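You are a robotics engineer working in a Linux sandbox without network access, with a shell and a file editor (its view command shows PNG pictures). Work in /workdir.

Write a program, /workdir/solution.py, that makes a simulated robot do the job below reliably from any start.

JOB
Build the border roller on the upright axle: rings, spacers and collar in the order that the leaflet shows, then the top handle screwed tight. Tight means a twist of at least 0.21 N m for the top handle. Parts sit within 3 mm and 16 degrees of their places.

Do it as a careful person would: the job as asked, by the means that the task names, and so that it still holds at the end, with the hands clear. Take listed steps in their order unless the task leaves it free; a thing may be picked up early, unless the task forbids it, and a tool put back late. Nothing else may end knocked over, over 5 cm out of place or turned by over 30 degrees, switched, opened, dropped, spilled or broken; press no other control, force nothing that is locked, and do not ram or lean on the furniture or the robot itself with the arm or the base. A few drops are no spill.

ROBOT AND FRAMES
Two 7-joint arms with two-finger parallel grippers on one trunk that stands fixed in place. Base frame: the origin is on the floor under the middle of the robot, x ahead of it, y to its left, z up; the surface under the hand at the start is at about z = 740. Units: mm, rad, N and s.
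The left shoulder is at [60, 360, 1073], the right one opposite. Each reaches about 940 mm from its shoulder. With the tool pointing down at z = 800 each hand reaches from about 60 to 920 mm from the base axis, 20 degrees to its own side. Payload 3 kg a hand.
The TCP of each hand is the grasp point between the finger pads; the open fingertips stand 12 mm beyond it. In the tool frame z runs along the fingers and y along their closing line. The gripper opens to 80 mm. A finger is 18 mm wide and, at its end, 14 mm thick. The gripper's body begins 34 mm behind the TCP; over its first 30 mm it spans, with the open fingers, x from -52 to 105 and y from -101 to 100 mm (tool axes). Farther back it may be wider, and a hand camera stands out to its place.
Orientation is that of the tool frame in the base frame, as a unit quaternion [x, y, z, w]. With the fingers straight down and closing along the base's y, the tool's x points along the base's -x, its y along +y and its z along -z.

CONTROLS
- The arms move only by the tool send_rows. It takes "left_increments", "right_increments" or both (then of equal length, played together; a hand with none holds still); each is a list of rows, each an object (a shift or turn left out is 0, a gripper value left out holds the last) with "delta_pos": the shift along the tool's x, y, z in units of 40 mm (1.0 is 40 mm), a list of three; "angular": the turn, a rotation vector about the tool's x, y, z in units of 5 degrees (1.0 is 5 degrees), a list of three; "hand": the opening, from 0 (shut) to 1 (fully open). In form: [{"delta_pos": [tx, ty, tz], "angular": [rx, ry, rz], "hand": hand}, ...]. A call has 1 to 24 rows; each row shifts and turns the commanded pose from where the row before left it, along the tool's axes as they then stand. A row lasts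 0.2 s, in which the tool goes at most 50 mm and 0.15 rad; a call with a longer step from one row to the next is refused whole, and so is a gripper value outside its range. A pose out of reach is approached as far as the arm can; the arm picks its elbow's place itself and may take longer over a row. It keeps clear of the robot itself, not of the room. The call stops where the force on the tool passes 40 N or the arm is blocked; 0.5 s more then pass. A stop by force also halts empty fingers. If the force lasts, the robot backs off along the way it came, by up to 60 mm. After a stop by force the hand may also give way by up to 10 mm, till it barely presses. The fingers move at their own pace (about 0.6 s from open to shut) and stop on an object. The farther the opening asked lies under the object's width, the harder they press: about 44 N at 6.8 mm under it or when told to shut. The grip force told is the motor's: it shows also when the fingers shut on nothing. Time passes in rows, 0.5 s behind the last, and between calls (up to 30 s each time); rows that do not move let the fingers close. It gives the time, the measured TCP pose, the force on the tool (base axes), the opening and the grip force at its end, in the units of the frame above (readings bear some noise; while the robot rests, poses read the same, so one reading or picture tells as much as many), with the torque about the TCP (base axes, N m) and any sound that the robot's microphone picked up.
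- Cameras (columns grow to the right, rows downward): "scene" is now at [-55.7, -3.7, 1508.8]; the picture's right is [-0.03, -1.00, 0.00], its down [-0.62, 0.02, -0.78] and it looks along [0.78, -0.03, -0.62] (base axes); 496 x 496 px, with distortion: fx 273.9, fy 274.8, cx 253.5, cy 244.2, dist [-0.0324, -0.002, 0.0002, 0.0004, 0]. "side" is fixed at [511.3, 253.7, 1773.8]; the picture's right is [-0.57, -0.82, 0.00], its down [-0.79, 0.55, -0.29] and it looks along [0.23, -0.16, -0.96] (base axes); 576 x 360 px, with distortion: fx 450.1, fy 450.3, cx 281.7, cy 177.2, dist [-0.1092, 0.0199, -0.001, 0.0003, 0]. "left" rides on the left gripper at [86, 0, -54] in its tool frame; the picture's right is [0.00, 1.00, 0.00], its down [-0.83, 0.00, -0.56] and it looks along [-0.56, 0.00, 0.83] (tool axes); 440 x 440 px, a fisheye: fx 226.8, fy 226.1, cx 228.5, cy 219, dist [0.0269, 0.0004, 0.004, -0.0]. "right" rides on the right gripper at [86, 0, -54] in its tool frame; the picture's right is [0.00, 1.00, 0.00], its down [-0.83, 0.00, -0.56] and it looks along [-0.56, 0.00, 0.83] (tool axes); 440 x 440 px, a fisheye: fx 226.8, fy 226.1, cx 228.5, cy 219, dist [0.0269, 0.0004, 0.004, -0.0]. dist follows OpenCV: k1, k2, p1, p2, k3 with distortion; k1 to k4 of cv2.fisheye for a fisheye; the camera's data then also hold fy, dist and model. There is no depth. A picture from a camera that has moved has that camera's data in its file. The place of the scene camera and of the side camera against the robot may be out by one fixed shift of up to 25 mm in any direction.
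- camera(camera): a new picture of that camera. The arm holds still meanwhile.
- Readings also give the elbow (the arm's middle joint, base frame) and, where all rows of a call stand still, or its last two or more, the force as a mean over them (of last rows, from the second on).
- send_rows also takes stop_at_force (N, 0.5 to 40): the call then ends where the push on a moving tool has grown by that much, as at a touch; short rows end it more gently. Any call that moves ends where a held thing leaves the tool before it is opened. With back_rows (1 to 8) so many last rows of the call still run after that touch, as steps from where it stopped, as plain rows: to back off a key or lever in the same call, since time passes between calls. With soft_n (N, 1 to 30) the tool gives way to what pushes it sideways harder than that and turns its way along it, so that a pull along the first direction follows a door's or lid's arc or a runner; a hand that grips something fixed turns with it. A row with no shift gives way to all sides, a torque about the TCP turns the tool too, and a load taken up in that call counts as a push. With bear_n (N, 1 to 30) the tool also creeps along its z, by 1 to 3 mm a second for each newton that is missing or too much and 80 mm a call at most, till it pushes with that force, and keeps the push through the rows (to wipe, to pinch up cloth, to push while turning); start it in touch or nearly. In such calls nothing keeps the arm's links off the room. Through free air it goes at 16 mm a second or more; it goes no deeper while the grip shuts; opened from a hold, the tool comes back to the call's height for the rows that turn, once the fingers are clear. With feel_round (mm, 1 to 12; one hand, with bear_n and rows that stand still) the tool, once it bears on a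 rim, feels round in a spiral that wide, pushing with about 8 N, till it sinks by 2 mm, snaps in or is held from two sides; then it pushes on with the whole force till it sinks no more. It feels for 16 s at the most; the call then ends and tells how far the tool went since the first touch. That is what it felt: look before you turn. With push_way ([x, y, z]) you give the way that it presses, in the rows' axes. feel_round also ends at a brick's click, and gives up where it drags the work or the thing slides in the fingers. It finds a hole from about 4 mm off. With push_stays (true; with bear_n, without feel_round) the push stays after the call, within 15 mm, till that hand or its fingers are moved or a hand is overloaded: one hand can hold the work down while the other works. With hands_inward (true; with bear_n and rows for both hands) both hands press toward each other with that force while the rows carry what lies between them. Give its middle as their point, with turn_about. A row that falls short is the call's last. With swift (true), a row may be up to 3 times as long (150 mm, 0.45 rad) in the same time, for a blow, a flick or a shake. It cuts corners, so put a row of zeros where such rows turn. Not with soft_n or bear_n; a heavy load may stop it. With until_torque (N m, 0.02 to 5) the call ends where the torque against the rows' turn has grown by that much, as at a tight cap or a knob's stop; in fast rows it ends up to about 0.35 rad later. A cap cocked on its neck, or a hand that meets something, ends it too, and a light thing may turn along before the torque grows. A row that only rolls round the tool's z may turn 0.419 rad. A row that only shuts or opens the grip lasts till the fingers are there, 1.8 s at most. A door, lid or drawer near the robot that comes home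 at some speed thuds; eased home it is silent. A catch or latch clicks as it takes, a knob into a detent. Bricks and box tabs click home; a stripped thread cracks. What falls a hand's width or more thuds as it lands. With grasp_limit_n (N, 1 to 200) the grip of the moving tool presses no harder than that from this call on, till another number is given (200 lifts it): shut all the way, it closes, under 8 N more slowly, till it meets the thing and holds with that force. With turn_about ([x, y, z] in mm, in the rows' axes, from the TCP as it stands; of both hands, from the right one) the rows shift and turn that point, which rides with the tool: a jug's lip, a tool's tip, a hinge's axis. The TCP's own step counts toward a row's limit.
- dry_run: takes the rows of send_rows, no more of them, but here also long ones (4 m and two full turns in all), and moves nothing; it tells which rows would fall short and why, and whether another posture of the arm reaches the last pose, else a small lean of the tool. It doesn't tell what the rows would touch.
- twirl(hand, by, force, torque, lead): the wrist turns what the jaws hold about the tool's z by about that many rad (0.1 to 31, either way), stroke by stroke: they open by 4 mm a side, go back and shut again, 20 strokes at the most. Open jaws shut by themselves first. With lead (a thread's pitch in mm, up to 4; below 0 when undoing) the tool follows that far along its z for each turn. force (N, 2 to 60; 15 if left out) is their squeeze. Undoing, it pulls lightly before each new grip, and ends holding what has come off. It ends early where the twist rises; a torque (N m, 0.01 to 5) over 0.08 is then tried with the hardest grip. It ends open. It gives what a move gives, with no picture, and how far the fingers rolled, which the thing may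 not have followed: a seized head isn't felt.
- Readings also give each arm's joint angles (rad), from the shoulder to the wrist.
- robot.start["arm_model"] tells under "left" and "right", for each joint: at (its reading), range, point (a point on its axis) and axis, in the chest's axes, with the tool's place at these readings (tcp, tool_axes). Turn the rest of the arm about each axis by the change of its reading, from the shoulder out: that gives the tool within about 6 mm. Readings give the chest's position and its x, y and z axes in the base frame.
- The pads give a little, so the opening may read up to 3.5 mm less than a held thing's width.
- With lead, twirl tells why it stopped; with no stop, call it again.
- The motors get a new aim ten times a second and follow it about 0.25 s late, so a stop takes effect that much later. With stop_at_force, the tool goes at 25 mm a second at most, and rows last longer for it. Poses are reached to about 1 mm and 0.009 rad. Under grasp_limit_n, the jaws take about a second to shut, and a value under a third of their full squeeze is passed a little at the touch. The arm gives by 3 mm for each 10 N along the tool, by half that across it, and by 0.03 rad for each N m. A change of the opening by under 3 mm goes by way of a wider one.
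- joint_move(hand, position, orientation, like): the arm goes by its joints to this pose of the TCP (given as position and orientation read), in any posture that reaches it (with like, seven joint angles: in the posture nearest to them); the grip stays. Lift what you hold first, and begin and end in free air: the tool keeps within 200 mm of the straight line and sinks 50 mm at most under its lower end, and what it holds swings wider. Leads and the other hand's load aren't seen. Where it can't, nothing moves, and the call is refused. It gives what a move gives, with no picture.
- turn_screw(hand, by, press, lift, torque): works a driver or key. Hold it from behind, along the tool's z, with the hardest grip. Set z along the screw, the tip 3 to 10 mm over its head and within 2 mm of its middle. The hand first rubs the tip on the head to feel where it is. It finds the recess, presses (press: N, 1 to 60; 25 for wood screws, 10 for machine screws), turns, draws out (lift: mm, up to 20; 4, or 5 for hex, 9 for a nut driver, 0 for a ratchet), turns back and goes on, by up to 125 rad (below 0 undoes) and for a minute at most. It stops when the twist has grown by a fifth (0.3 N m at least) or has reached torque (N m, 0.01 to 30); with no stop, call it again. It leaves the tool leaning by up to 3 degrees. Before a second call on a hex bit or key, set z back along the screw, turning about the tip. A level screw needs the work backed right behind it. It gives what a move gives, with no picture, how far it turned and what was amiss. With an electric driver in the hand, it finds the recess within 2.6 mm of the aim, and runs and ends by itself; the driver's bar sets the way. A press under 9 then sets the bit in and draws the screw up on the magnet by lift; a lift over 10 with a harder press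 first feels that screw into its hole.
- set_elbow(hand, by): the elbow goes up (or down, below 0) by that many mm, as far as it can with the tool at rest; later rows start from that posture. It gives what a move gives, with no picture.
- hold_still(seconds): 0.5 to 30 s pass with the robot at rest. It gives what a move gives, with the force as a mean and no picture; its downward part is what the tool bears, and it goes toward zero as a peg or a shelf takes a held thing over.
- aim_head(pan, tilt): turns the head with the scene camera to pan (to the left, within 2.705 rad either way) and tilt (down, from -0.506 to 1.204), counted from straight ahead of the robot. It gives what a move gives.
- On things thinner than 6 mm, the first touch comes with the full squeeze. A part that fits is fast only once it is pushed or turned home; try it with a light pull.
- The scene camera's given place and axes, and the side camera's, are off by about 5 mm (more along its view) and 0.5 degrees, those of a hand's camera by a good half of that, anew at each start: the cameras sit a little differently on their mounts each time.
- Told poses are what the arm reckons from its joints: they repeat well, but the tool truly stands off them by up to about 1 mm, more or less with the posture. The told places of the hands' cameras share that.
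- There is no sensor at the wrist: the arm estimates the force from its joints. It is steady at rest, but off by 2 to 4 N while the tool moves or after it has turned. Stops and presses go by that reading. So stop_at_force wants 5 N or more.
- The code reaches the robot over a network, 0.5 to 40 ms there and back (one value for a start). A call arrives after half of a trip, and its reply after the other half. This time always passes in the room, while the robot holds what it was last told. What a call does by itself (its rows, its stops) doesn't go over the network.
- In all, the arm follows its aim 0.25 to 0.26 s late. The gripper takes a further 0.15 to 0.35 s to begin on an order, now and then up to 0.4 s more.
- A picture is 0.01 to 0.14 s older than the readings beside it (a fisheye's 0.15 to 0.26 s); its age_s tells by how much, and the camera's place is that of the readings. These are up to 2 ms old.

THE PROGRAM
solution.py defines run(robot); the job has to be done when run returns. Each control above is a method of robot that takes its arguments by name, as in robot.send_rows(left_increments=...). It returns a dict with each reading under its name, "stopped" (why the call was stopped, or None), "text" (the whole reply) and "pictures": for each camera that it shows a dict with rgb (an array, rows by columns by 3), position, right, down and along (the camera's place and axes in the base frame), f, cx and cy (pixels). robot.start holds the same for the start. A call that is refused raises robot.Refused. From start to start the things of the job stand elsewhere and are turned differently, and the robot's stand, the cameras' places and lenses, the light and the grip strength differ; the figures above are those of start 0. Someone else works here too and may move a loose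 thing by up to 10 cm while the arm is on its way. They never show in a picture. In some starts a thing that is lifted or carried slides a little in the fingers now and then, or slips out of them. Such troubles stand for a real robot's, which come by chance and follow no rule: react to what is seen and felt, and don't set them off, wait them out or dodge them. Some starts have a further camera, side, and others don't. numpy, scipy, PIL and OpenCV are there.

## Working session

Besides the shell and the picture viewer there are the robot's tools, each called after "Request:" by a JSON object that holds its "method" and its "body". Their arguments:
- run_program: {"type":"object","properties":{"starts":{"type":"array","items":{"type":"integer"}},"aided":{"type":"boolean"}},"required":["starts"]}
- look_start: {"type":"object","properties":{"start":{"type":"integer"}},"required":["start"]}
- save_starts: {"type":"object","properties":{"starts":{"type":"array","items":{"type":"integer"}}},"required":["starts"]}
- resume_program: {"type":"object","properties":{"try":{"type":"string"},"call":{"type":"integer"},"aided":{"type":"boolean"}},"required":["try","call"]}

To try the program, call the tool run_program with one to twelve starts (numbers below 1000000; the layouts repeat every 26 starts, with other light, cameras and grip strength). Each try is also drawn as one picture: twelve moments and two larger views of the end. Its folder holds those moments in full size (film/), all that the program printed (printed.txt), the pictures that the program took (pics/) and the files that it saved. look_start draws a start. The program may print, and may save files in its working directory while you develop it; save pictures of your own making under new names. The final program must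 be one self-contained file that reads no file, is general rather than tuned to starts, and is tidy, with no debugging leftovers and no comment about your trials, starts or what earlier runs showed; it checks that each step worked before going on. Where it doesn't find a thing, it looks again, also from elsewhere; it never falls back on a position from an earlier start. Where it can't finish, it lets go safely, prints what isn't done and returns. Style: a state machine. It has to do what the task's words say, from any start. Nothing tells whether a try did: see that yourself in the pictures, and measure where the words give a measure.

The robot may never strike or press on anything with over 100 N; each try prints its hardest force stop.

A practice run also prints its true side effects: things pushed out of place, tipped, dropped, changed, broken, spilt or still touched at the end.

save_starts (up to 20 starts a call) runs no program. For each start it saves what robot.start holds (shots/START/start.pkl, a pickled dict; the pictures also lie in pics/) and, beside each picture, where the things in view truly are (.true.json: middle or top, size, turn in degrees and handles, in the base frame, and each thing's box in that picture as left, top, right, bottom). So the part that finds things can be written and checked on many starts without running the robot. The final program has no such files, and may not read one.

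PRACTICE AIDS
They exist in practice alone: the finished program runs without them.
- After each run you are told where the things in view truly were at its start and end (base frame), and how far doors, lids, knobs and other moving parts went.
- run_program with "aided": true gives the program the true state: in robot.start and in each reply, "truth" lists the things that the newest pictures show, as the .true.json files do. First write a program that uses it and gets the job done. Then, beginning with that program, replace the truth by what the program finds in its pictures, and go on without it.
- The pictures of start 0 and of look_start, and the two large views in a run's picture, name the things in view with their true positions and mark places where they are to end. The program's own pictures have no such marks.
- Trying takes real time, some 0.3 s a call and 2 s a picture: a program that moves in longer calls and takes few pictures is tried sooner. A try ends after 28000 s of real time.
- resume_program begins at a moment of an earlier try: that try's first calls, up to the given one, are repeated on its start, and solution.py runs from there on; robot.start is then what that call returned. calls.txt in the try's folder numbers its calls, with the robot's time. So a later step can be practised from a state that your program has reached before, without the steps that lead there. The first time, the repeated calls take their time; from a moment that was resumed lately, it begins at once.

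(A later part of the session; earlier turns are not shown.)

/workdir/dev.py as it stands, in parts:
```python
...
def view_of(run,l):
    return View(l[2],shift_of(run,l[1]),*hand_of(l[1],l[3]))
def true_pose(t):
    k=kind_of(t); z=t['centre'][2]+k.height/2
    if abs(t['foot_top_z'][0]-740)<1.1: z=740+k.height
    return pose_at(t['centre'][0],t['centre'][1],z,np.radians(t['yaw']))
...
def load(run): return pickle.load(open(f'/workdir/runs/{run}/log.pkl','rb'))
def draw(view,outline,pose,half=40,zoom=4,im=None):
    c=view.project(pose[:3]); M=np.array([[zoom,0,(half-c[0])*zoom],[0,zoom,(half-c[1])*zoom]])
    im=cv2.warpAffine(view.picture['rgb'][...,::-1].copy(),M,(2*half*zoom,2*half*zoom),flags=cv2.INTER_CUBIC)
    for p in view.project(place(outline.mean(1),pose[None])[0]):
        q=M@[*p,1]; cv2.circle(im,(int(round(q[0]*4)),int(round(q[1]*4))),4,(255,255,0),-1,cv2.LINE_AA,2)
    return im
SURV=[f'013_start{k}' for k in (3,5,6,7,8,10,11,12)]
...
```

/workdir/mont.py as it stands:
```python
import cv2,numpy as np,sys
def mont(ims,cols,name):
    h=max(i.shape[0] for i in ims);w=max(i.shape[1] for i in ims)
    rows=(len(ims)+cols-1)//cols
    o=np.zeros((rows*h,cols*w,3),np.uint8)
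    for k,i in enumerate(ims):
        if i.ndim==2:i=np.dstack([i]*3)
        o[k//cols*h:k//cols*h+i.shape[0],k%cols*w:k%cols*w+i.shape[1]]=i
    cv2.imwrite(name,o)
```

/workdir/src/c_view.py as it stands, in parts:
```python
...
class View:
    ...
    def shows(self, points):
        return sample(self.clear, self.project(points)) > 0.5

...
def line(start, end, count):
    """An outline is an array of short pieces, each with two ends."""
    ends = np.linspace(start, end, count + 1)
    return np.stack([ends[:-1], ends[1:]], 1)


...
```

```bash
cd /workdir && cat src/e_leaflet.py src/f_arm.py devtail.py dev.py
```

```text
# ---------------------------------------------------------------- the leaflet

SHEET_HALF, SHEET_LENGTH, SHEET_LEAN, SHEET_DEPTH = 210.0, 303.0, 0.495, 195.0
DRAWING_AXIS, FIRST_ROW, ROW_PITCH = -105.0, 42.7, 20.8


def on_sheet(across, up):
    """Points of the leaflet's sheet, in a frame at the middle of its lower edge with x to the back."""
    across, up = np.broadcast_arrays(across, up)
    return np.stack([up * np.sin(SHEET_LEAN), -across, up * np.cos(SHEET_LEAN)], -1)


def sheet_border(inset):
    side, low, high = SHEET_HALF - inset, inset, SHEET_LENGTH - inset
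    return on_sheet(np.array([-side, side, side, -side, -side]), np.array([low, low, high, high, low]))


def find_leaflet(views):
    """The leaflet's pose and fit: a rectangle that is whiter than what lies round it."""
    inside, outside = (polyline(sheet_border(inset), 4).mean(1) for inset in (9, -9))
    whiteness = [np.dstack([np.log(cv2.GaussianBlur(view.image[..., 2], (0, 0), 1.5) + 8), view.clear]) for view in views]

    def contrast(poses):
        total = 0
        for view, white in zip(views, whiteness):
            a, b = (sample(white, view.project(place(points, poses))) for points in (inside, outside))
            total += (np.clip(a[..., 0] - b[..., 0], -0.2, 0.2) * a[..., 1] * b[..., 1]).sum(1)
        return total

    pose = best_of(contrast, pose_at(900, 0, TABLE_Z), (14 * ALONG_X, 15), (14 * ALONG_Y, 30), (0.07 * YAW, 9))
    outline = polyline(sheet_border(0), 20)
    seen = [(view, outline[view.shows(place(outline.mean(1), pose[None])[0])]) for view in views]

    def match(poses):
        return np.hstack([view.edge_match(pieces, poses) for view, pieces in seen if len(pieces)]).mean(1)

    pose = best_of(match, pose, (2.5 * ALONG_X, 5), (2.5 * ALONG_Y, 5), (0.012 * YAW, 5))
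    return climb(match, pose, [ALONG_X, ALONG_Y, 0.005 * YAW], 2)


# Logarithm of each bar's colour over that of the paper.
INKS = {BLACK: (-0.73, -0.73, -0.72), BLUE: (-0.6, -0.38, -0.1), RED: (-0.07, -0.48, -0.52),
        GREEN: (-0.35, -0.13, -0.3), YELLOW: (0.04, -0.05, -0.48), SHORT: (-0.47, -0.75, -0.95),
        LONG: (0.09, 0.13, 0.18), COLLAR: (-0.1, -0.29, -0.87)}


def read_order(view, leaflet):
    """The discs in the order of the drawing from the bottom up, or None if the picture leaves a doubt."""
    discs = [kind for kind in DISCS for _ in range(kind.count)]
    ups = FIRST_ROW + ROW_PITCH * np.arange(len(discs))[:, None, None] + np.array([-2.5, 0.0, 2.5])[:, None]

    def strip(across):
        points = place(on_sheet(DRAWING_AXIS + across, ups).reshape(len(discs), -1, 3), leaflet[None])
        return np.log(view.colours(points).mean(1) + 8) if view.shows(points).all() else None

    middle, ends, paper = (strip(np.concatenate([across, -across]) + offset) for across, offset in
                           ((np.arange(12, 23, 2.0), 0), (np.arange(33, 40, 1.5), 0), (np.arange(0, 12, 4.0), -68)))
    if middle is None or ends is None or paper is None:
        return None
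    drawn = np.hstack([middle - paper, ends - paper])
    inks = np.array([[*INKS[kind], *np.multiply(INKS[kind], kind.radius > 20)] for kind in discs])
    order = [discs[k] for k in np.linalg.norm(drawn[:, None] - inks, axis=2).argmin(1)]
    return order if sorted(order) == sorted(discs) else None


def leaflet_gap(leaflet, points):
    """How far points are from the leaflet and the room under it."""
    local = (points - leaflet[:3]) @ rot_z(leaflet[3])
    return np.max([np.abs(local[:, 1]) - SHEET_HALF, local[:, 0] - SHEET_DEPTH,
                   local[:, 2] - SHEET_LENGTH * np.cos(SHEET_LEAN),
                   local[:, 2] * np.sin(SHEET_LEAN) - local[:, 0] * np.cos(SHEET_LEAN)], 0)


# ---------------------------------------------------------------- the arms

class Arm:
    """One arm. Rows count from the commanded pose, so that is what `point` and `axes` keep."""

    def __init__(self, robot, side):
        self.robot, self.side, self.mirror, self.reading = robot, side, MIRROR[side], robot.start
        self.mount = np.zeros(6)
        self.heading = bearing(side, self.told('position')) + self.mirror * (self.told('joint angles')[6] + np.pi)
        self.adopt()

    def told(self, name):
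        return np.array(self.reading[f'{self.side}_{name}'])

    def measured(self):
        return self.told('position'), Rotation.from_quat(self.told('orientation')).as_matrix()

    @property
    def width(self):
        return float(self.told('gripper_width'))

    def adopt(self):
        """Take the measured pose for the commanded one, as the robot does after a stop."""
        self.point, self.axes = self.measured()
        self.heading += wrap(np.arctan2(self.axes[0, 1], -self.axes[1, 1]) - self.heading)
        self.lean = np.arctan2(self.axes[2, 0], -self.axes[2, 2])

    def send(self, rows, **options):
        self.reading = self.robot.send_rows(**{self.side + '_increments': rows}, **options)
        return not self.reading['stopped']

    def move(self, point=None, heading=None, lean=None, opening=None, step=40.0, turn=0.14, free=True, **stops):
        """Go in a straight line and tell whether the hand got there; `free` means it ends touching nothing."""
        start = np.array([*self.point, self.heading, self.lean])
        goal = np.array([*(self.point if point is None else point), self.heading if heading is None else heading,
                         self.lean if lean is None else lean])
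        count = int(np.ceil(max(1, np.linalg.norm((goal - start)[:3]) / step, np.hypot(*(goal - start)[3:]) / turn)))
        for leg in np.array_split(np.linspace(start, goal, count + 1)[1:], -(-count // 24)):
            rows = []
            for pose in leg:
                axes = tool_axes(*pose[3:])
                rows.append({'delta_pos': ((pose[:3] - self.point) @ self.axes / 40).tolist(),
                             'angular': (Rotation.from_matrix(self.axes.T @ axes).as_rotvec(degrees=True) / 5).tolist()})
                self.point, self.axes, self.heading, self.lean = pose[:3], axes, *pose[3:]
            if opening is not None:
                rows[0]['hand'] = opening / 80
            if not self.send(rows, **stops) or (free and np.linalg.norm(self.told('position') - self.point) > 4):
                self.adopt()
                return False
        if free:
            self.point = (self.point + self.told('position')) / 2
        return True

    def grip(self, opening):
        self.send([{'hand': opening / 80}])

    def look(self):
        self.reading = self.robot.hold_still(seconds=0.5)
        view = View(self.robot.camera(camera=self.side)['pictures'][self.side], self.side, *self.measured(), self.width)
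        view.remount(self.mount)
        return view


import pickle, traceback, time as _time
np.set_printoptions(precision=1, suppress=True, linewidth=220)
_OUT = open('out.txt', 'w')
_LOG = []
def note(*a):
    print(*a, file=_OUT, flush=True)
class _Spy:
    def __init__(s, robot):
        s.robot, s.start, s.last, s.n = robot, robot.start, robot.start, 0
    def __getattr__(s, name):
        def call(**k):
            r = getattr(s.robot, name)(**k); s.n += 1
            if name == 'camera':
                _LOG.append((s.n, k['camera'], r['pictures'][k['camera']], {a: b for a, b in s.last.items() if a not in ('pictures', 'text', 'truth')}, r.get('truth'), None))
                note(f'#{s.n} picture {len(_LOG)-1}', k['camera'])
            elif 'time_s' in r:
                s.last = r
                for side in SHOULDER:
                    if side + '_increments' in k or k.get('hand') == side:
                        R = Rotation.from_quat(r[side + '_orientation']).as_matrix()
                        note(f"#{s.n} t{r['time_s']} {side[0]} n{len(k.get(side+'_increments', []))}", np.array(r[side + '_position']), 'h%.0f l%.0f' % (np.degrees(np.arctan2(R[0, 1], -R[1, 1])), np.degrees(np.arctan2(R[2, 0], -R[2, 2]))),
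                             'F', r[side + '_force'], 'Tz', r[side + '_wrist_torque'][2], 'w', r[side + '_gripper_width'], (r['stopped'] or '')[:90], r.get('heard') or '')
            return r
        return call
_run = run
def run(robot):
    try:
        _run(_Spy(robot))
    finally:
        pickle.dump(_LOG, open('log.pkl', 'wb'))
        note('cpu', _time.process_time())
import pickle,glob,time,sys
import numpy as np
np.set_printoptions(precision=2,suppress=True,linewidth=200)
for f in sorted(glob.glob('/workdir/src/[a-f]_*.py')): exec(compile(open(f).read(),f,'exec'))
from mont import mont
NAMES={'line':BLACK,'wave':BLUE,'dot p':RED,'diamond':GREEN,'bar p':YELLOW,'short sp':SHORT,'long sp':LONG,'collar':COLLAR,'top handle':HANDLE}
def kind_of(t):
    for k,v in NAMES.items():
        if k in t['name'] and 'leaf' not in t['name']: return v
def hand_of(side,reading):
    return np.array(reading[side+'_position']),Rotation.from_quat(reading[side+'_orientation']).as_matrix(),reading[side+'_gripper_width']
_SH={}
def shift_of(run,side):
    if (run,side) not in _SH:
        L=[l for l in load(run) if l[1]==side][:4]
        _SH[run,side]=np.median([camera_shift(View(l[2],np.zeros(3),*hand_of(side,l[3])),*hand_of(side,l[3]))[0] for l in L],0)
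    return _SH[run,side]
def view_of(run,l):
    return View(l[2],shift_of(run,l[1]),*hand_of(l[1],l[3]))
def true_pose(t):
    k=kind_of(t); z=t['centre'][2]+k.height/2
    if abs(t['foot_top_z'][0]-740)<1.1: z=740+k.height
    return pose_at(t['centre'][0],t['centre'][1],z,np.radians(t['yaw']))
RUNS=['008_start1','009_start0','009_start24','009_start4','010_start2','010_start9']
import functools
@functools.lru_cache(3)
def load(run): return pickle.load(open(f'/workdir/runs/{run}/log.pkl','rb'))
def draw(view,outline,pose,half=40,zoom=4,im=None):
    c=view.project(pose[:3]); M=np.array([[zoom,0,(half-c[0])*zoom],[0,zoom,(half-c[1])*zoom]])
    im=cv2.warpAffine(view.picture['rgb'][...,::-1].copy(),M,(2*half*zoom,2*half*zoom),flags=cv2.INTER_CUBIC)
    for p in view.project(place(outline.mean(1),pose[None])[0]):
        q=M@[*p,1]; cv2.circle(im,(int(round(q[0]*4)),int(round(q[1]*4))),4,(255,255,0),-1,cv2.LINE_AA,2)
    return im
SURV=[f'013_start{k}' for k in (3,5,6,7,8,10,11,12)]
def true_fits(v,truth,maxtan=1.2):
    out=[]
    for t in truth:
        k=kind_of(t)
        if k in (None,HANDLE) or t['centre'][2]>760 or t['tilt']>3: continue
        p=true_pose(t); d=p[:3]-v.eye
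        if np.hypot(*d[:2])>maxtan*-d[2] or not v.shows(place(circle(k.radius,0,12)[:,0],p[None])).all(): continue
        q,s=fit_disc(v,k,p,8)
        out.append(dict(kind=k,true=p,fit=q,score=s,px=v.project(q[:3]),dist=np.linalg.norm(d)))
    return out
```

```bash
cd /workdir && cat aided1.py
```

```text
import pickle
np.set_printoptions(precision=1,suppress=True,linewidth=200)
rad=np.radians
LOG=[]
import builtins
OUT=open('out.txt','w')
def print(*a):
    builtins.print(*a,file=OUT,flush=True)
    if a and a[0] in('MOVED','LOST','SUM'): builtins.print(*a)
class Arm:
    def __init__(s,robot,side):
        s.robot,s.side=robot,side; s.reading=robot.start; s.heading=MIRROR[side]*np.pi; s.sync()
        q7=s.reading[side+'_joint angles'][6]
        s.heading+=2*np.pi*np.round((bearing(side,s.point)+MIRROR[side]*(q7+np.pi)-s.heading)/(2*np.pi))
    def measured(s):
        return np.array(s.reading[s.side+'_position']),Rotation.from_quat(s.reading[s.side+'_orientation']).as_matrix()
    def sync(s):
        s.point,s.axes=s.measured()
        h=np.arctan2(s.axes[0,1],-s.axes[1,1]); s.heading+=wrap(h-s.heading)
        s.lean=np.arctan2(s.axes[2,0],-s.axes[2,2])
    @property
    def width(s): return s.reading[s.side+'_gripper_width']
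    def say(s,tag=''):
        p,R=s.measured(); r=s.reading; k=s.side
        print(f"t{r['time_s']} {tag} {k} {p} err {p-s.point} {np.degrees(Rotation.from_matrix(R@s.axes.T).as_rotvec())} F{r[k+'_force']} T{r[k+'_wrist_torque']} w{s.width} q{np.round(r[k+'_joint angles'],2).tolist()}", r['stopped'] or '', [(a,b) for a,b in r.items() if 'sound' in a or 'hear' in a] or '')
    def go(s,point=None,heading=None,lean=None,opening=None,step=30,turn=0.12,tag='',**opt):
        point=s.point if point is None else np.array(point,float)
        heading=s.heading if heading is None else heading; lean=s.lean if lean is None else lean
        n=int(max(1,np.ceil(np.linalg.norm(point-s.point)/step),np.ceil(np.hypot(heading-s.heading,lean-s.lean)/turn)))
        way=[(s.point+(point-s.point)*f,s.heading+(heading-s.heading)*f,s.lean+(lean-s.lean)*f) for f in np.arange(1,n+1)/n]
        for i in range(0,n,24):
            rows=[]
            for p,h,l in way[i:i+24]:
                R=tool_axes(h,l)
                row={'delta_pos':(s.axes.T@(p-s.point)/40).tolist(),'angular':(Rotation.from_matrix(s.axes.T@R).as_rotvec()/rad(5)).tolist()}
                if opening is not None: row['hand']=opening/80
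                rows.append(row); s.point,s.heading,s.lean,s.axes=p,h,l,R
            s.reading=s.robot.send_rows(**{s.side+'_increments':rows},**opt); s.say(tag)
            if s.reading['stopped'] or np.linalg.norm(s.measured()[0]-s.point)>4:
                s.sync(); return False
            if i+24>=n: s.point=s.measured()[0]
        return True
    def grip(s,w,**opt):
        s.reading=s.robot.send_rows(**{s.side+'_increments':[{'hand':w/80}]},**opt); s.say('grip')
    def look(s,tag,part=None):
        r=s.robot.camera(camera=s.side); P=r['pictures'][s.side]
        LOG.append((tag,s.side,P,{k:v for k,v in s.reading.items() if k not in('pictures','text')},r.get('truth'),part))
        for t in r['truth']:
            if not any(k in t['name'] for k in ('pattern ring','spacer','collar','top handle','roller')): continue
            c=[o for o in WORLD if o['name']==t['name']]
            if not c: WORLD.append(t); continue
            o=min(c,key=lambda o:np.linalg.norm(np.array(o['centre'])-t['centre']))
            d=np.linalg.norm(np.array(o['centre'])-t['centre'])
            if 'spacer' in t['name'] and len(c)<2 and d>120: WORLD.append(t); continue
            if part is not None and part['name']==t['name'] and 'spacer' in t['name'] and tag in('lifted','over'):
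                if np.linalg.norm(t['centre']-s.point)<30: part.update(t)
                continue
            if d>1.5 and t['centre'][2]<780 and tag not in('lifted',): print('MOVED',t['name'],o['centre'],t['centre'],t['tilt'])
            o.update(t)
        return r
WORLD=[]
class Leaf:
    def __init__(s,t):
        s.n=heading_vector(rad(t['yaw']+90)); s.c=np.array([*t['centre'][:2],740.])-96*s.n
    def gap(s,P):
        d=P-s.c; a=d@s.n; l=np.abs(d@np.cross(s.n,[0,0,1]))-210
        return np.maximum(np.maximum(l,d[:,2]-265),d[:,2]*0.452-a*0.892)
def gpoint(c,h,l,handle):
    if handle: return np.array([c[0],c[1],790.])
    g=c+(9*np.cos(l)-12*np.sin(l))*heading_vector(h); g[2]=741+9*np.sin(l)+12*np.cos(l); return g
def plan(t,top):
    T=[o for o in WORLD if o is not t and 'axle' not in o['name'] and 'leaf' not in o['name'] and o['centre'][2]<790]
    posts=[(o['centre'][0],o['centre'][1],o['size'][0]/2,o['foot_top_z'][1]) for o in T]
    posts+=[(777,10,33,792),(777,10,26,top),(777,10,8,947),(777,10,46,748),(777,50,12,750),(777,-30,12,750)]
    lf=[o for o in WORLD if 'leaf' in o['name']]
    ob=Obstacles(posts,Leaf(lf[0]) if lf else None); best=None; c=np.array(t['centre'],float); hd='handle' in t['name']
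    for side in SHOULDER:
        if np.hypot(*(c-SHOULDER[side])[:2])>890: continue
        for rel in (np.radians(np.arange(-60,330,6)) if not hd else MIRROR[side]*(rad(t['yaw']-90)-bearing(side,c))%rad(60)+rad(60)*np.arange(-1,6)):
            h=bearing(side,c)+MIRROR[side]*rel
            for l in np.radians([10,15,20,25,30,35,40,45]):
                g=gpoint(c,h,l,hd); P=posture(side,g,h,l)
                if P is None: continue
                cost=P[0]+((np.degrees(l)-(20 if hd else 30))/15)**2+(2 if rel>2 else 0)
                if best and cost>best[0]: continue
                f,b=ob.clearance(side,g,tool_axes(h,l),t['size'][0]+14,P[1],P[2])
                if f<2 or b<4: continue
                cost+=3*np.exp(-(f-2)/4)+3*np.exp(-(b-4)/6)
                if best is None or cost<best[0]: best=(cost,side,h,l,np.degrees(rel),f,b)
    return best
def travel(A,p,h,l,**k):
    m=MIRROR[A.side]; r0=m*(A.heading-bearing(A.side,A.point)); r1=m*(h-bearing(A.side,p))
    if max(r0,r1)>rad(100) and abs(r0-r1)>rad(60):
        st=np.array([700,m*270,1020.]); b=bearing(A.side,st)
        A.go(st,b+m*np.clip(r0,rad(-10),rad(280)),0); A.go(st,b+m*np.clip(r1,rad(-10),rad(280)),0,turn=0.14)
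    return A.go(p,h,l,**k)
def park(A): travel(A,np.array([740,MIRROR[A.side]*400,1020.]),0,rad(20))
def run(robot):
    try: job(robot)
    finally: pickle.dump(LOG,open('log.pkl','wb'))
def job(robot):
    arms={k:Arm(robot,k) for k in SHOULDER}
    for k,A in arms.items():
        m=MIRROR[k]; A.look('start')
        travel(A,np.array([700,m*330,1030.]),0,rad(30)); A.look('survey')
        A.go([820,m*330,1000],0,rad(35)); A.look('survey')
        A.go([760,m*140,1020],-m*rad(10),rad(50)); A.look('survey')
        a=np.array([777,10,975.]); A.go(a+[0,0,30],bearing(k,a),rad(30)); A.go(a); A.look('axle')
        A.go(a+[0,0,10],bearing(k,a)+m*rad(50),rad(25)); A.look('axle')
        park(A)
    top=816; last=None
    for name in ['line','short','wave','long','dot','long','diamond','short','bar','collar','handle']:
        C=[o for o in WORLD if name in o['name'] and o['centre'][2]<790 and 'leaf' not in o['name'] and not o.get('done')]
        t=max(C,key=lambda o:(plan(o,top) or [0])[0]); hd=name=='handle'
        for attempt in range(4):
            pl=plan(t,top); print('PLAN',name,t['centre'],pl and (pl[1],np.array([pl[0],np.degrees(pl[3]),*pl[4:]])))
            if pl is None: return
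            _,side,h,l=pl[:4]; A=arms[side]
            if last and last is not A: park(last)
            last=A; c=np.array(t['centre'],float); g=gpoint(c,h,l,hd)
            A.go([*A.point[:2],max(A.point[2],995)])
            travel(A,np.array([g[0],g[1],995]),h,l,opening=t['size'][0]+14)
            A.go(g+[0,0,70]); A.look('hover',t)
            if np.linalg.norm(c-t['centre'])>1.5: continue
            A.go(g+[0,0,20],step=5,stop_at_force=7); A.look('near',t)
            if np.linalg.norm(c-t['centre'])>1.5: continue
            ok=A.go(g,step=3,stop_at_force=7); A.look('at',t)
            if np.linalg.norm(c-t['centre'])>1.5 or not ok: continue
            A.grip(0); A.go(g+[0,0,30],step=10); A.look('lifted',t); print('HELD',t['centre'],t['yaw'],t['tilt'])
            A.go([g[0],g[1],1030 if hd else 995])
            a=np.array([777,10,0.]); b=bearing(side,a)+MIRROR[side]*rad(12)
            h2=b+wrap(h+rad(-90-t['yaw'])-b,rad(60))
            if hd: h2=bearing(side,a)+rad(20)
            off=rot_z(h2-h)@(g-[c[0],c[1],740]); a=a+off
            travel(A,a+[0,0,980],h2,l)
            A.go(a+[0,0,953],step=10); A.look('over',t); print('OVER',t['centre'],t['yaw'],t['tilt']); (t['tilt']>1 or np.linalg.norm(np.array(t['centre'])-[777,10,953+t['size'][2]/2])>2.6) and print('SUM','slid',name,t['centre'],t['tilt'])
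            if A.width<10: print('LOST',name,A.reading['time_s']); A.go(a+[0,0,990],opening=70); A.look('lost'); robot.hold_still(seconds=3); A.look('lost'); return
            a[:2]+=np.array([777,10])-t['centre'][:2] if np.abs(np.array([777,10])-t['centre'][:2]).max()>1.5 else 0
            if hd:
                A.go(a+[0,0,935],step=1,stop_at_force=5,tag='seat'); A.look('seat',t); screw(A,t); return
            end=max(top+1,906-off[2])
            ok=A.go(a+[0,0,end],step=3,stop_at_force=7,tag='down'); A.look('down',t)
            A.grip(t['size'][0]+14); A.go(a+[0,0,960]); A.look('after',t); print('END',t['centre'],t['yaw'],t['tilt'])
            t['done']=True; top+=t['size'][2]
            break

def screw(A,t):
    a=np.array([777,10,0.]); h0=A.heading; k=A.side
    for n in range(45):
        down=A.axes.T@[0,0,-1.]
        rows=[{'angular':(down*2).tolist()}]*6
        A.reading=A.robot.send_rows(**{k+'_increments':rows},bear_n=4,push_way=down.tolist(),until_torque=0.3); A.sync(); A.say('TURN')
        T=[o for o in A.reading['truth'] if 'top handle' in o['name']]
        print('H',n,np.degrees(A.heading-h0),[(o['centre'],o['yaw'],o['tilt']) for o in T])
        if A.reading['stopped']: print('SUM','stop',n,A.reading['stopped'][:200]); print(A.reading['text']); break
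        A.grip(40); A.go(heading=h0,turn=0.145); A.grip(0)
    A.grip(50); A.look('screwed',t); A.go(A.point+[0,0,50]); A.look('end',t)
```

```bash
cd /workdir && ls runs; ls runs/011* runs/012* | head -30; cat e3.py | head -60; for r in runs/011*; do tail -n 32 $r/out.txt | cut -c1-190; done
```

```text
002_start1
004_start0
005_start0
006_start0
007_start0
008_start1
009_start0
009_start24
009_start4
010_start2
010_start9
011_start2
012_start2
013_start10
013_start11
013_start12
013_start3
013_start5
013_start6
013_start7
013_start8
runs/011_start2:
calls.txt
film
film.png
log.pkl
out.txt
pics
printed.txt
solution.py

runs/012_start2:
calls.txt
film
film.png
log.pkl
out.txt
pics
printed.txt
solution.py
def run(robot):
    x=X(robot)
    side='right'
    x.move('left',[450,450,1050],R0,say=False)
    robot.aim_head(pan=-0.2,tilt=0.5)
    c=np.array([-55.,0,1505]); p=np.array([480,-110,1150.])
    d=(p+[0,0,80]-c); d/=np.linalg.norm(d)
    z=np.array([0,0,-1.]); z-=d*(z@d); z/=np.linalg.norm(z)
    R=np.column_stack([np.cross(-d,z),-d,z])
    x.move(side,p,R,hand=0); x.pic('scene','side')
    x.move(side,p,R@rz(-np.pi/2),hand=1); x.pic('scene','back')
    x.move('right',[600,-300,1050],rz(np.pi*0.999)@R0)
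    th=rad(15); az=rad(11); R=ori(az,th)
    t=np.array([800,-351,790.])
    x.move(side,t+[0,0,120],R,hand=50/80,say=False)
    while True:
        x.move(side,t+[0,0,45],R,say=False); robot.hold_still(seconds=1)
        T=tru(x,'handle',t,side)
        if np.linalg.norm(np.array(T['centre'][:2])-t[:2])<1.5: break
        t[:2]=T['centre'][:2]; az=rad((T['yaw']-90+30)%60-30); R=ori(az,th); print('moved',T)
    x.move(side,t,R,step=4,stop_at_force=6); x.pic(side,'at')
    x.grip(side,0); x.pic(side,'held')
    x.move(side,t+[0,0,250],R);x.pic(side,'held')
    a=np.array([777,10,947+50.]); az=rad(27-60); R=ori(az,th)
    x.move(side,a+[0,0,30],R);x.pic(side,'over')
    x.move(side,a+[0,0,4],R);x.pic(side,'over')
    x.move(side,a-[0,0,12],R,step=1,stop_at_force=5);x.pic(side,'over')
    print(tru(x,'handle',t,side))
t526.2 TURN right [777.6   8.  964.5] err [0. 0. 0.] [0. 0. 0.] F[-0.7, 1.1, 3.4] T[-0.04, -0.04, 0.27] w28.5 q[0.35, 0.8, 0.25, 1.26, -0.64, 0.85, -2.05]  
H 24 -60.1 [([780.0, 7.0, 966.0], -126.0, 1), ([778.0, 9.0, 845.0], -90.0, 1)]
t527.4 grip right [778.3   8.8 964.3] err [ 0.7  0.8 -0.2] [ 0.1 -0.1  0. ] F[-1.9, 1.2, 3.7] T[0.03, -0.02, 0.01] w40.3 q[0.35, 0.8, 0.24, 1.26, -0.64, 0.85, -2.05]  
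t529.6  right [778.1   7.5 964.3] err [ 0.5 -0.5 -0.2] [-0.2 -0.1 -0.3] F[-0.6, 1.7, 2.4] T[0.15, 0.22, -0.11] w40.3 q[-0.05, 0.88, 0.69, 1.37, -0.53, 0.67, -3.26]  
t530.5 grip right [778.    7.6 965.4] err [-0.1  0.1  1.1] [-0.1  0.2 -0.3] F[-1.7, 0.0, 4.1] T[0.15, 0.27, -0.08] w26.6 q[-0.05, 0.88, 0.7, 1.36, -0.52, 0.67, -3.27]  
t533.1 TURN right [776.4   9.7 965.2] err [0. 0. 0.] [0. 0. 0.] F[-0.5, -1.0, -0.1] T[0.3, 0.0, 0.31] w26.6 q[0.35, 0.8, 0.25, 1.25, -0.63, 0.86, -2.05] stopped in row 8 (right hand): the to
H 25 -59.9 [([781.0, 9.0, 966.0], 178.0, 1), ([779.0, 10.0, 845.0], -90.0, 1)]
SUM stop 25 stopped in row 8 (right hand): the torque grew by the amount asked; the commanded pose is now the measured one
time_s: 533.1
left_position: [740.5, 400.6, 1019.9]
left_orientation: [0.984, -0.002, 0.176, 0.001]
left_force: [-0.6, -1.7, 1.2]
left_wrist_torque: [0.13, -0.16, 0.05]
left_gripper_width: 63.6
left_gripper_force: 0.1
left_joint angles: [-0.731, 0.391, 0.717, 1.908, -0.386, 0.606, -2.962]
left_elbow: [227.9, 439.0, 1342.0]
right_position: [776.4, 9.7, 965.2]
right_orientation: [0.97, -0.11, 0.215, 0.027]
right_force: [-0.5, -1.0, -0.1]
right_wrist_torque: [0.3, 0.0, 0.31]
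right_gripper_width: 26.6
right_gripper_force: 37.5
right_joint angles: [0.353, 0.803, 0.248, 1.255, -0.634, 0.859, -2.054]
right_elbow: [318.0, -242.9, 1234.9]
right joints allow a turn about the tool's z of: [4.712, -1.745]
chest position: [-0.0, 0.2, 1073.0]
chest axes: [[1.0, 0.0, 0.0], [0.0, 1.0, 0.0], [0.0, 0.0, 1.0]]
head pan, tilt: [-0.03, 0.623]
stopped in row 8 (right hand): the torque grew by the amount asked; the commanded pose is now the measured one
t534.0 grip right [777.1   9.8 965.4] err [0.7 0.1 0.2] [0. 0. 0.] F[-0.4, -0.4, 0.4] T[0.3, 0.05, 0.21] w50.3 q[0.35, 0.81, 0.25, 1.25, -0.63, 0.86, -2.06]  
t535.0  right [ 776.4    9.1 1015.3] err [ 0.  -0.6  0.1] [ 0.2  0.1 -0. ] F[-0.1, 0.4, -0.9] T[0.06, -0.07, 0.02] w50.3 q[0.34, 0.75, 0.27, 1.22, -0.6, 0.93, -2.1]  
```

```bash
cd /workdir && sed -n '/^def run/,$p' runs/012_start2/solution.py | head -60; cut -c1-170 runs/012_start2/out.txt | tail -n 75
```

```text
def run(robot):
    try: job(robot)
    finally: pickle.dump(LOG,open('log.pkl','wb'))
def job(robot):
    arms={k:Arm(robot,k) for k in SHOULDER}
    for k,A in arms.items():
        m=MIRROR[k]; A.look('start')
        travel(A,np.array([700,m*330,1030.]),0,rad(30)); A.look('survey')
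        A.go([820,m*330,1000],0,rad(35)); A.look('survey')
        A.go([760,m*140,1020],-m*rad(10),rad(50)); A.look('survey')
        a=np.array([777,10,975.]); A.go(a+[0,0,30],bearing(k,a),rad(30)); A.go(a); A.look('axle')
        A.go(a+[0,0,10],bearing(k,a)+m*rad(50),rad(25)); A.look('axle')
        park(A)
    top=816; last=None
    for name in ['line','short','wave','long','dot','long','diamond','short','bar','collar','handle']:
        C=[o for o in WORLD if name in o['name'] and o['centre'][2]<790 and 'leaf' not in o['name'] and not o.get('done')]
        t=max(C,key=lambda o:(plan(o,top) or [0])[0]); hd=name=='handle'
        for attempt in range(4):
            pl=plan(t,top); print('PLAN',name,t['centre'],pl and (pl[1],np.array([pl[0],np.degrees(pl[3]),*pl[4:]])))
            if pl is None: return
            _,side,h,l=pl[:4]; A=arms[side]
            if last and last is not A: park(last)
            last=A; c=np.array(t['centre'],float); g=gpoint(c,h,l,hd)
            A.go([*A.point[:2],max(A.point[2],995)])
            travel(A,np.array([g[0],g[1],995]),h,l,opening=t['size'][0]+14)
            A.go(g+[0,0,70]); A.look('hover',t)
            if np.linalg.norm(c-t['centre'])>1.5: continue
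            A.go(g+[0,0,20],step=5,stop_at_force=7); A.look('near',t)
            if np.linalg.norm(c-t['centre'])>1.5: continue
            ok=A.go(g,step=3,stop_at_force=7); A.look('at',t)
            if np.linalg.norm(c-t['centre'])>1.5 or not ok: continue
            A.grip(0); A.go(g+[0,0,30],step=10); A.look('lifted',t); print('HELD',t['centre'],t['yaw'],t['tilt'])
            A.go([g[0],g[1],1030 if hd else 995])
            a=np.array([777,10,0.]); b=bearing(side,a)+MIRROR[side]*rad(12)
            h2=b+wrap(h+rad(-90-t['yaw'])-b,rad(60))
            if hd: h2=bearing(side,a)+rad(20)
            off=rot_z(h2-h)@(g-[c[0],c[1],740]); a=a+off
            travel(A,a+[0,0,980],h2,l)
            A.go(a+[0,0,953],step=10); A.look('over',t); print('OVER',t['centre'],t['yaw'],t['tilt']); (t['tilt']>1 or np.linalg.norm(np.array(t['centre'])-[777,10,953+t['size'][2]/2])>2.6) and print('SUM','slid',name,t['centre'],t['tilt'])
            if A.width<10: print('LOST',name,A.reading['time_s']); A.go(a+[0,0,990],opening=70); A.look('lost'); robot.hold_still(seconds=3); A.look('lost'); return
            a[:2]+=np.array([777,10])-t['centre'][:2] if np.abs(np.array([777,10])-t['centre'][:2]).max()>1.5 else 0
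            if hd:
                A.go(a+[0,0,935],step=1,stop_at_force=5,tag='seat'); A.look('seat',t); screw(A,t); return
            end=max(top+1,906-off[2])
            ok=A.go(a+[0,0,end],step=3,stop_at_force=7,tag='down'); A.look('down',t)
            A.grip(t['size'][0]+14); A.go(a+[0,0,960]); A.look('after',t); print('END',t['centre'],t['yaw'],t['tilt'])
            t['done']=True; top+=t['size'][2]
            break

def screw(A,t):
    a=np.array([777,10,0.]); h0=A.heading; k=A.side
    for n in range(45):
        down=A.axes.T@[0,0,-1.]
        rows=[{'angular':(down*2).tolist()}]*6
        A.reading=A.robot.send_rows(**{k+'_increments':rows},bear_n=4,push_way=down.tolist(),until_torque=0.3); A.sync(); A.say('TURN')
        T=[o for o in A.reading['truth'] if 'top handle' in o['name']]
        print('H',n,np.degrees(A.heading-h0),[(o['centre'],o['yaw'],o['tilt']) for o in T])
        if A.reading['stopped']: print('SUM','stop',n,A.reading['stopped'][:200]); print(A.reading['text']); break
        A.grip(40); A.go(heading=h0,turn=0.145); A.grip(0)
    A.grip(50); A.look('screwed',t); A.go(A.point+[0,0,50]); A.look('end',t)
H   [0.44, 0.34]
t620.0  right [776.7  10.1 988.1] err [ 0.  -0.2  5.9] [ 0.  -0.1 -0.5] F[2.1, -1.1, 27.8] T[-0.11, 0.01, 0.36] w27.0 q[0.04, 0.79, 0.58, 1.38, -0.55, 0.66, -2.94]  
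H 25 -15.5 [([777.0, 10.0, 966.0], 91.0, 0), ([777.0, 10.0, 845.0], -94.0, 0)] 0.36 27.0 None None
H   [0.24, 0.23]
t623.0  right [776.2  10.6 984.1] err [-0.5  0.3  1.9] [ 0.1 -0.3 -0.6] F[1.7, -1.9, 30.7] T[0.28, 0.26, -0.07] w27.0 q[0.08, 0.78, 0.53, 1.39, -0.57, 0.65, -2.82]  
H 25 -20.6 [([777.0, 11.0, 966.0], 92.0, 0), ([777.0, 11.0, 845.0], -93.0, 0)] -0.07 27.0 None None
H   [-0.04, -0.05]
t625.9  right [776.2  10.2 979.3] err [-0.5 -0.1 -2.9] [-0.1  0.1 -0.6] F[1.3, -0.1, 26.5] T[-0.05, 0.31, 0.1] w26.6 q[0.12, 0.78, 0.48, 1.38, -0.58, 0.66, -2.71]  
H 25 -25.6 [([777.0, 11.0, 966.0], 92.0, 0), ([777.0, 10.0, 845.0], -93.0, 0)] 0.1 26.6 None None
H   [0.14, 0.12]
t628.9  right [776.5  10.7 978. ] err [-0.2  0.4 -4.2] [-0.2  0.3 -0.4] F[1.1, -0.2, 19.9] T[0.03, 0.33, -0.07] w25.9 q[0.16, 0.77, 0.44, 1.37, -0.59, 0.68, -2.62]  
H 25 -30.4 [([777.0, 11.0, 966.0], 92.0, 0), ([777.0, 11.0, 845.0], -93.0, 0)] -0.07 25.9 None None
H   [-0.05, -0.03]
t631.8  right [775.6  10.3 977.3] err [-1.1  0.  -4.9] [ 0.   0.4 -0.7] F[-1.2, -1.0, 13.8] T[-0.05, 0.2, -0.37] w24.1 q[0.19, 0.77, 0.41, 1.36, -0.6, 0.7, -2.51]  
H 25 -35.7 [([778.0, 11.0, 966.0], 98.0, 0), ([778.0, 11.0, 845.0], -87.0, 0)] -0.37 24.1 None None
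H   [-0.32, -0.28]
t634.8  right [776.6  10.  977.3] err [-0.1 -0.3 -4.9] [0.  0.6 0.7] F[-0.5, 1.2, 6.3] T[0.02, 0.47, -0.07] w23.7 q[0.22, 0.77, 0.38, 1.35, -0.61, 0.72, -2.44]  
H 25 -39.3 [([779.0, 11.0, 966.0], 96.0, 1), ([778.0, 10.0, 845.0], -89.0, 1)] -0.07 23.7 None None
H   [-0.15, -0.15]
t637.7  right [776.   10.7 977.1] err [-0.7  0.4 -5.1] [-0.2  0.1  0.7] F[-2.0, -0.6, 0.8] T[0.17, 0.29, 0.17] w23.7 q[0.26, 0.76, 0.34, 1.34, -0.63, 0.75, -2.33]  
H 25 -44.3 [([779.0, 11.0, 966.0], 92.0, 0), ([778.0, 10.0, 845.0], -93.0, 0)] 0.17 23.7 None None
H   [0.2, 0.22]
t640.7  right [776.2  10.4 977.1] err [-0.5  0.1 -5.1] [-0.2  0.2  0.6] F[-4.7, 0.1, 0.1] T[0.18, 0.02, 0.67] w24.1 q[0.29, 0.77, 0.31, 1.31, -0.63, 0.78, -2.24]  
H 25 -49.4 [([778.0, 10.0, 966.0], 91.0, 0), ([777.0, 10.0, 845.0], -94.0, 0)] 0.67 24.1 None None
H   [0.53, 0.46]
t643.6  right [776.6  10.3 977.4] err [-0.1  0.  -4.8] [-0.   0.1 -0.1] F[-2.6, -0.2, -5.8] T[0.51, 0.41, 0.6] w24.8 q[0.32, 0.78, 0.28, 1.28, -0.63, 0.83, -2.14]  
H 25 -55.1 [([777.0, 10.0, 966.0], 90.0, 0), ([777.0, 10.0, 845.0], -94.0, 0)] 0.6 24.8 None None
H   [0.52, 0.47]
t646.6  right [776.8  10.1 978.1] err [ 0.1 -0.2 -4.1] [0.  0.3 0.2] F[-0.5, 3.0, -11.0] T[0.14, 0.26, 0.57] w25.5 q[0.35, 0.79, 0.26, 1.25, -0.63, 0.88, -2.06]  
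H 25 -59.8 [([777.0, 10.0, 966.0], 90.0, 0), ([777.0, 10.0, 846.0], -94.0, 0)] 0.57 25.5 None None
H   [0.54, 0.51]
t650.2 grip right [776.6  10.2 978.3] err [-0.2  0.1  0.2] [-0.2 -0.1 -0. ] F[1.0, -0.2, -0.1] T[-0.35, 0.13, 0.0] w37.7 q[0.35, 0.79, 0.26, 1.25, -0.63, 0.88, -2.06]  
t652.3  right [777.9   8.4 996.2] err [ 1.2 -1.9 13.5] [-0.2 -1.1 -1.4] F[0.4, 1.5, 0.1] T[-0.26, 0.09, -0.03] w37.7 q[-0.04, 0.83, 0.69, 1.37, -0.51, 0.69, -3.25]  
t653.4 grip right [778.    8.4 996.5] err [0.1 0.  0.3] [0.1 0.6 0.1] F[0.8, 1.5, 0.4] T[-0.14, 0.25, 0.12] w25.9 q[-0.04, 0.83, 0.69, 1.36, -0.5, 0.7, -3.25]  
H rest [0.11, 0.11, 0.09]
t657.4  right [777.   10.6 995.3] err [ 0.3  0.3 13.1] [ 0.6 -0.6  0.6] F[0.3, -2.5, 20.3] T[0.19, 0.11, 0.27] w25.9 q[-0.03, 0.82, 0.67, 1.37, -0.5, 0.67, -3.18]  
H 26 -4.4 [([777.0, 11.0, 966.0], 90.0, 0), ([777.0, 11.0, 845.0], -93.0, 0)] 0.27 25.9 None None
H   [0.22, 0.18]
t660.3  right [777.3  11.3 988.7] err [0.6 1.  6.5] [ 0.6 -0.4  0.4] F[0.2, -4.6, 29.4] T[0.17, 0.1, 0.5] w26.6 q[0.01, 0.81, 0.62, 1.38, -0.52, 0.66, -3.07]  
H 26 -9.6 [([777.0, 11.0, 966.0], 89.0, 0), ([777.0, 11.0, 845.0], -94.0, 0)] 0.5 26.6 None None
H   [0.46, 0.38]
t663.3  right [777.   10.3 984.2] err [0.3 0.  2. ] [-0.3  0.1 -0.4] F[3.0, -1.8, 31.9] T[0.13, 0.53, 0.43] w27.0 q[0.05, 0.8, 0.56, 1.38, -0.54, 0.66, -2.94]  
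H 26 -15.4 [([777.0, 10.0, 966.0], 89.0, 0), ([777.0, 10.0, 845.0], -94.0, 0)] 0.43 27.0 None None
H   [0.35, 0.33]
t666.2  right [776.7  10.5 980.3] err [ 0.   0.2 -1.9] [-0.1  0.1 -0.6] F[2.8, -1.3, 30.9] T[-0.07, 0.35, 0.21] w27.0 q[0.09, 0.79, 0.52, 1.38, -0.56, 0.66, -2.83]  
H 26 -20.6 [([777.0, 11.0, 966.0], 89.0, 0), ([777.0, 10.0, 845.0], -93.0, 0)] 0.21 27.0 None None
H   [0.21, 0.18]
t669.2  right [776.8  10.7 979. ] err [ 0.1  0.4 -3.2] [-0.5  0.5 -0.8] F[2.2, -0.9, 25.5] T[0.04, 0.45, -0.04] w26.6 q[0.13, 0.78, 0.47, 1.37, -0.57, 0.68, -2.72]  
H 26 -25.8 [([777.0, 11.0, 966.0], 89.0, 0), ([777.0, 10.0, 845.0], -93.0, 0)] -0.04 26.6 None None
H   [-0.08, -0.08]
t672.1  right [776.   10.5 978. ] err [-0.7  0.2 -4.2] [-0.1  0.6 -0.9] F[2.9, 1.1, 18.1] T[-0.02, 0.5, -0.15] w26.3 q[0.16, 0.77, 0.44, 1.37, -0.58, 0.69, -2.61]  
H 26 -30.9 [([777.0, 10.0, 966.0], 89.0, 0), ([777.0, 10.0, 845.0], -93.0, 0)] -0.15 26.3 None None
H   [-0.14, -0.09]
t675.1  right [775.7  10.5 977.7] err [-1.   0.2 -4.5] [-0.1  0.4  0.1] F[1.3, 0.7, 12.6] T[0.08, 0.44, -0.03] w25.5 q[0.19, 0.76, 0.4, 1.36, -0.6, 0.7, -2.52]  
H 26 -34.9 [([777.0, 10.0, 966.0], 89.0, 0), ([777.0, 10.0, 845.0], -93.0, 0)] -0.03 25.5 None None
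H   [-0.04, -0.02]
t678.0  right [776.2  10.5 977.6] err [-0.5  0.2 -4.6] [-0.2  0.5 -0.2] F[-0.8, 0.2, 6.4] T[0.21, 0.33, -0.1] w23.7 q[0.23, 0.76, 0.36, 1.34, -0.61, 0.73, -2.42]  
H 26 -40.2 [([779.0, 11.0, 966.0], 95.0, 1), ([778.0, 10.0, 845.0], -88.0, 1)] -0.1 23.7 None None
H   [-0.11, -0.11]
t681.0  right [777.    9.4 977.9] err [ 0.3 -0.9 -4.3] [0.  0.4 0.1] F[0.6, 1.2, 0.1] T[0.31, 0.63, -0.03] w23.7 q[0.26, 0.76, 0.34, 1.33, -0.61, 0.75, -2.33]  
H 26 -44.9 [([780.0, 10.0, 966.0], 91.0, 1), ([778.0, 10.0, 845.0], -91.0, 1)] -0.03 23.7 None None
H   [-0.06, -0.04]
t683.9  right [775.8  10.6 977.8] err [-0.9  0.3 -4.4] [-0.4 -0.2  0.9] F[-2.4, 2.1, -3.0] T[0.19, 0.34, 0.61] w23.7 q[0.29, 0.76, 0.3, 1.32, -0.63, 0.78, -2.24]  
H 26 -49.1 [([779.0, 11.0, 966.0], 89.0, 0), ([778.0, 10.0, 845.0], -93.0, 0)] 0.61 23.7 None None
H   [0.42, 0.39]
t687.1  right [776.1  10.2 978.2] err [-0.6 -0.1 -4. ] [-0.1  0.3  0.1] F[-2.7, 1.9, -6.9] T[0.2, 0.37, 0.6] w24.4 q[0.32, 0.78, 0.28, 1.28, -0.62, 0.83, -2.15]  
H 26 -54.9 [([778.0, 10.0, 966.0], 88.0, 0), ([777.0, 10.0, 846.0], -94.0, 0)] 0.6 24.4 None None
H   [0.39, 0.39]
t690.0  right [777.   10.1 978.8] err [ 0.3 -0.2 -3.4] [-0.1  0.1  0. ] F[-2.0, 2.9, -11.4] T[0.23, 0.4, 0.4] w25.5 q[0.35, 0.79, 0.25, 1.25, -0.62, 0.87, -2.06]  
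H 26 -60.0 [([778.0, 10.0, 966.0], 88.0, 0), ([777.0, 10.0, 846.0], -94.0, 0)] 0.4 25.5 None None
H   [0.36, 0.31]
t693.6 grip right [776.9  10.  979.1] err [-0.1 -0.1  0.3] [-0.2  0.2 -0.5] F[2.1, 0.4, 0.3] T[-0.04, 0.53, -0.07] w38.5 q[0.36, 0.79, 0.25, 1.24, -0.63, 0.88, -2.05]  
t695.7  right [778.9   8.8 995.6] err [ 2.2 -1.5 12.9] [ 0.3 -0.7 -0.8] F[1.9, -1.0, 1.1] T[-0.04, 0.28, 0.01] w38.5 q[-0.04, 0.83, 0.69, 1.36, -0.49, 0.69, -3.27]  
t696.8 grip right [778.4   9.3 995.7] err [-0.5  0.5  0.1] [ 0.1  0.1 -0.5] F[1.4, -1.0, 1.1] T[0.2, 0.23, -0.1] w25.5 q[-0.04, 0.83, 0.69, 1.36, -0.49, 0.69, -3.26]  
H rest [-0.09, -0.09, -0.08]
```

```bash
cd /workdir && cat mont.py && cat > t17.py <<'E'
from dev import *
ims=[]
for run in SURV[:8]:
    L=load(run); n=0
    for l in L:
        if l[1]!='right': continue
        T=[t for t in l[4] if 'top handle' in t['name']]
        if not T: continue
        v=view_of(run,l); p=true_pose(T[0]); d=p[:3]-v.eye
        if not v.shows(p[:3]) or np.hypot(*d[:2])>-1.3*d[2]: continue
        ims.append(draw(v,line([0,0,0],[0,0,1],1),p-[0,0,25,0,0,0],50,2)); n+=1
        if n==3: break
cv2.imwrite('v/a.png',mont(ims,6) if False else np.vstack([np.hstack((ims+[ims[0]*0]*6)[i:i+6]) for i in range(0,len(ims),6)]))
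E
python t17.py
```

```text
import cv2,numpy as np,sys
def mont(ims,cols,name):
    h=max(i.shape[0] for i in ims);w=max(i.shape[1] for i in ims)
    rows=(len(ims)+cols-1)//cols
    o=np.zeros((rows*h,cols*w,3),np.uint8)
    for k,i in enumerate(ims):
        if i.ndim==2:i=np.dstack([i]*3)
        o[k//cols*h:k//cols*h+i.shape[0],k%cols*w:k%cols*w+i.shape[1]]=i
    cv2.imwrite(name,o)
```

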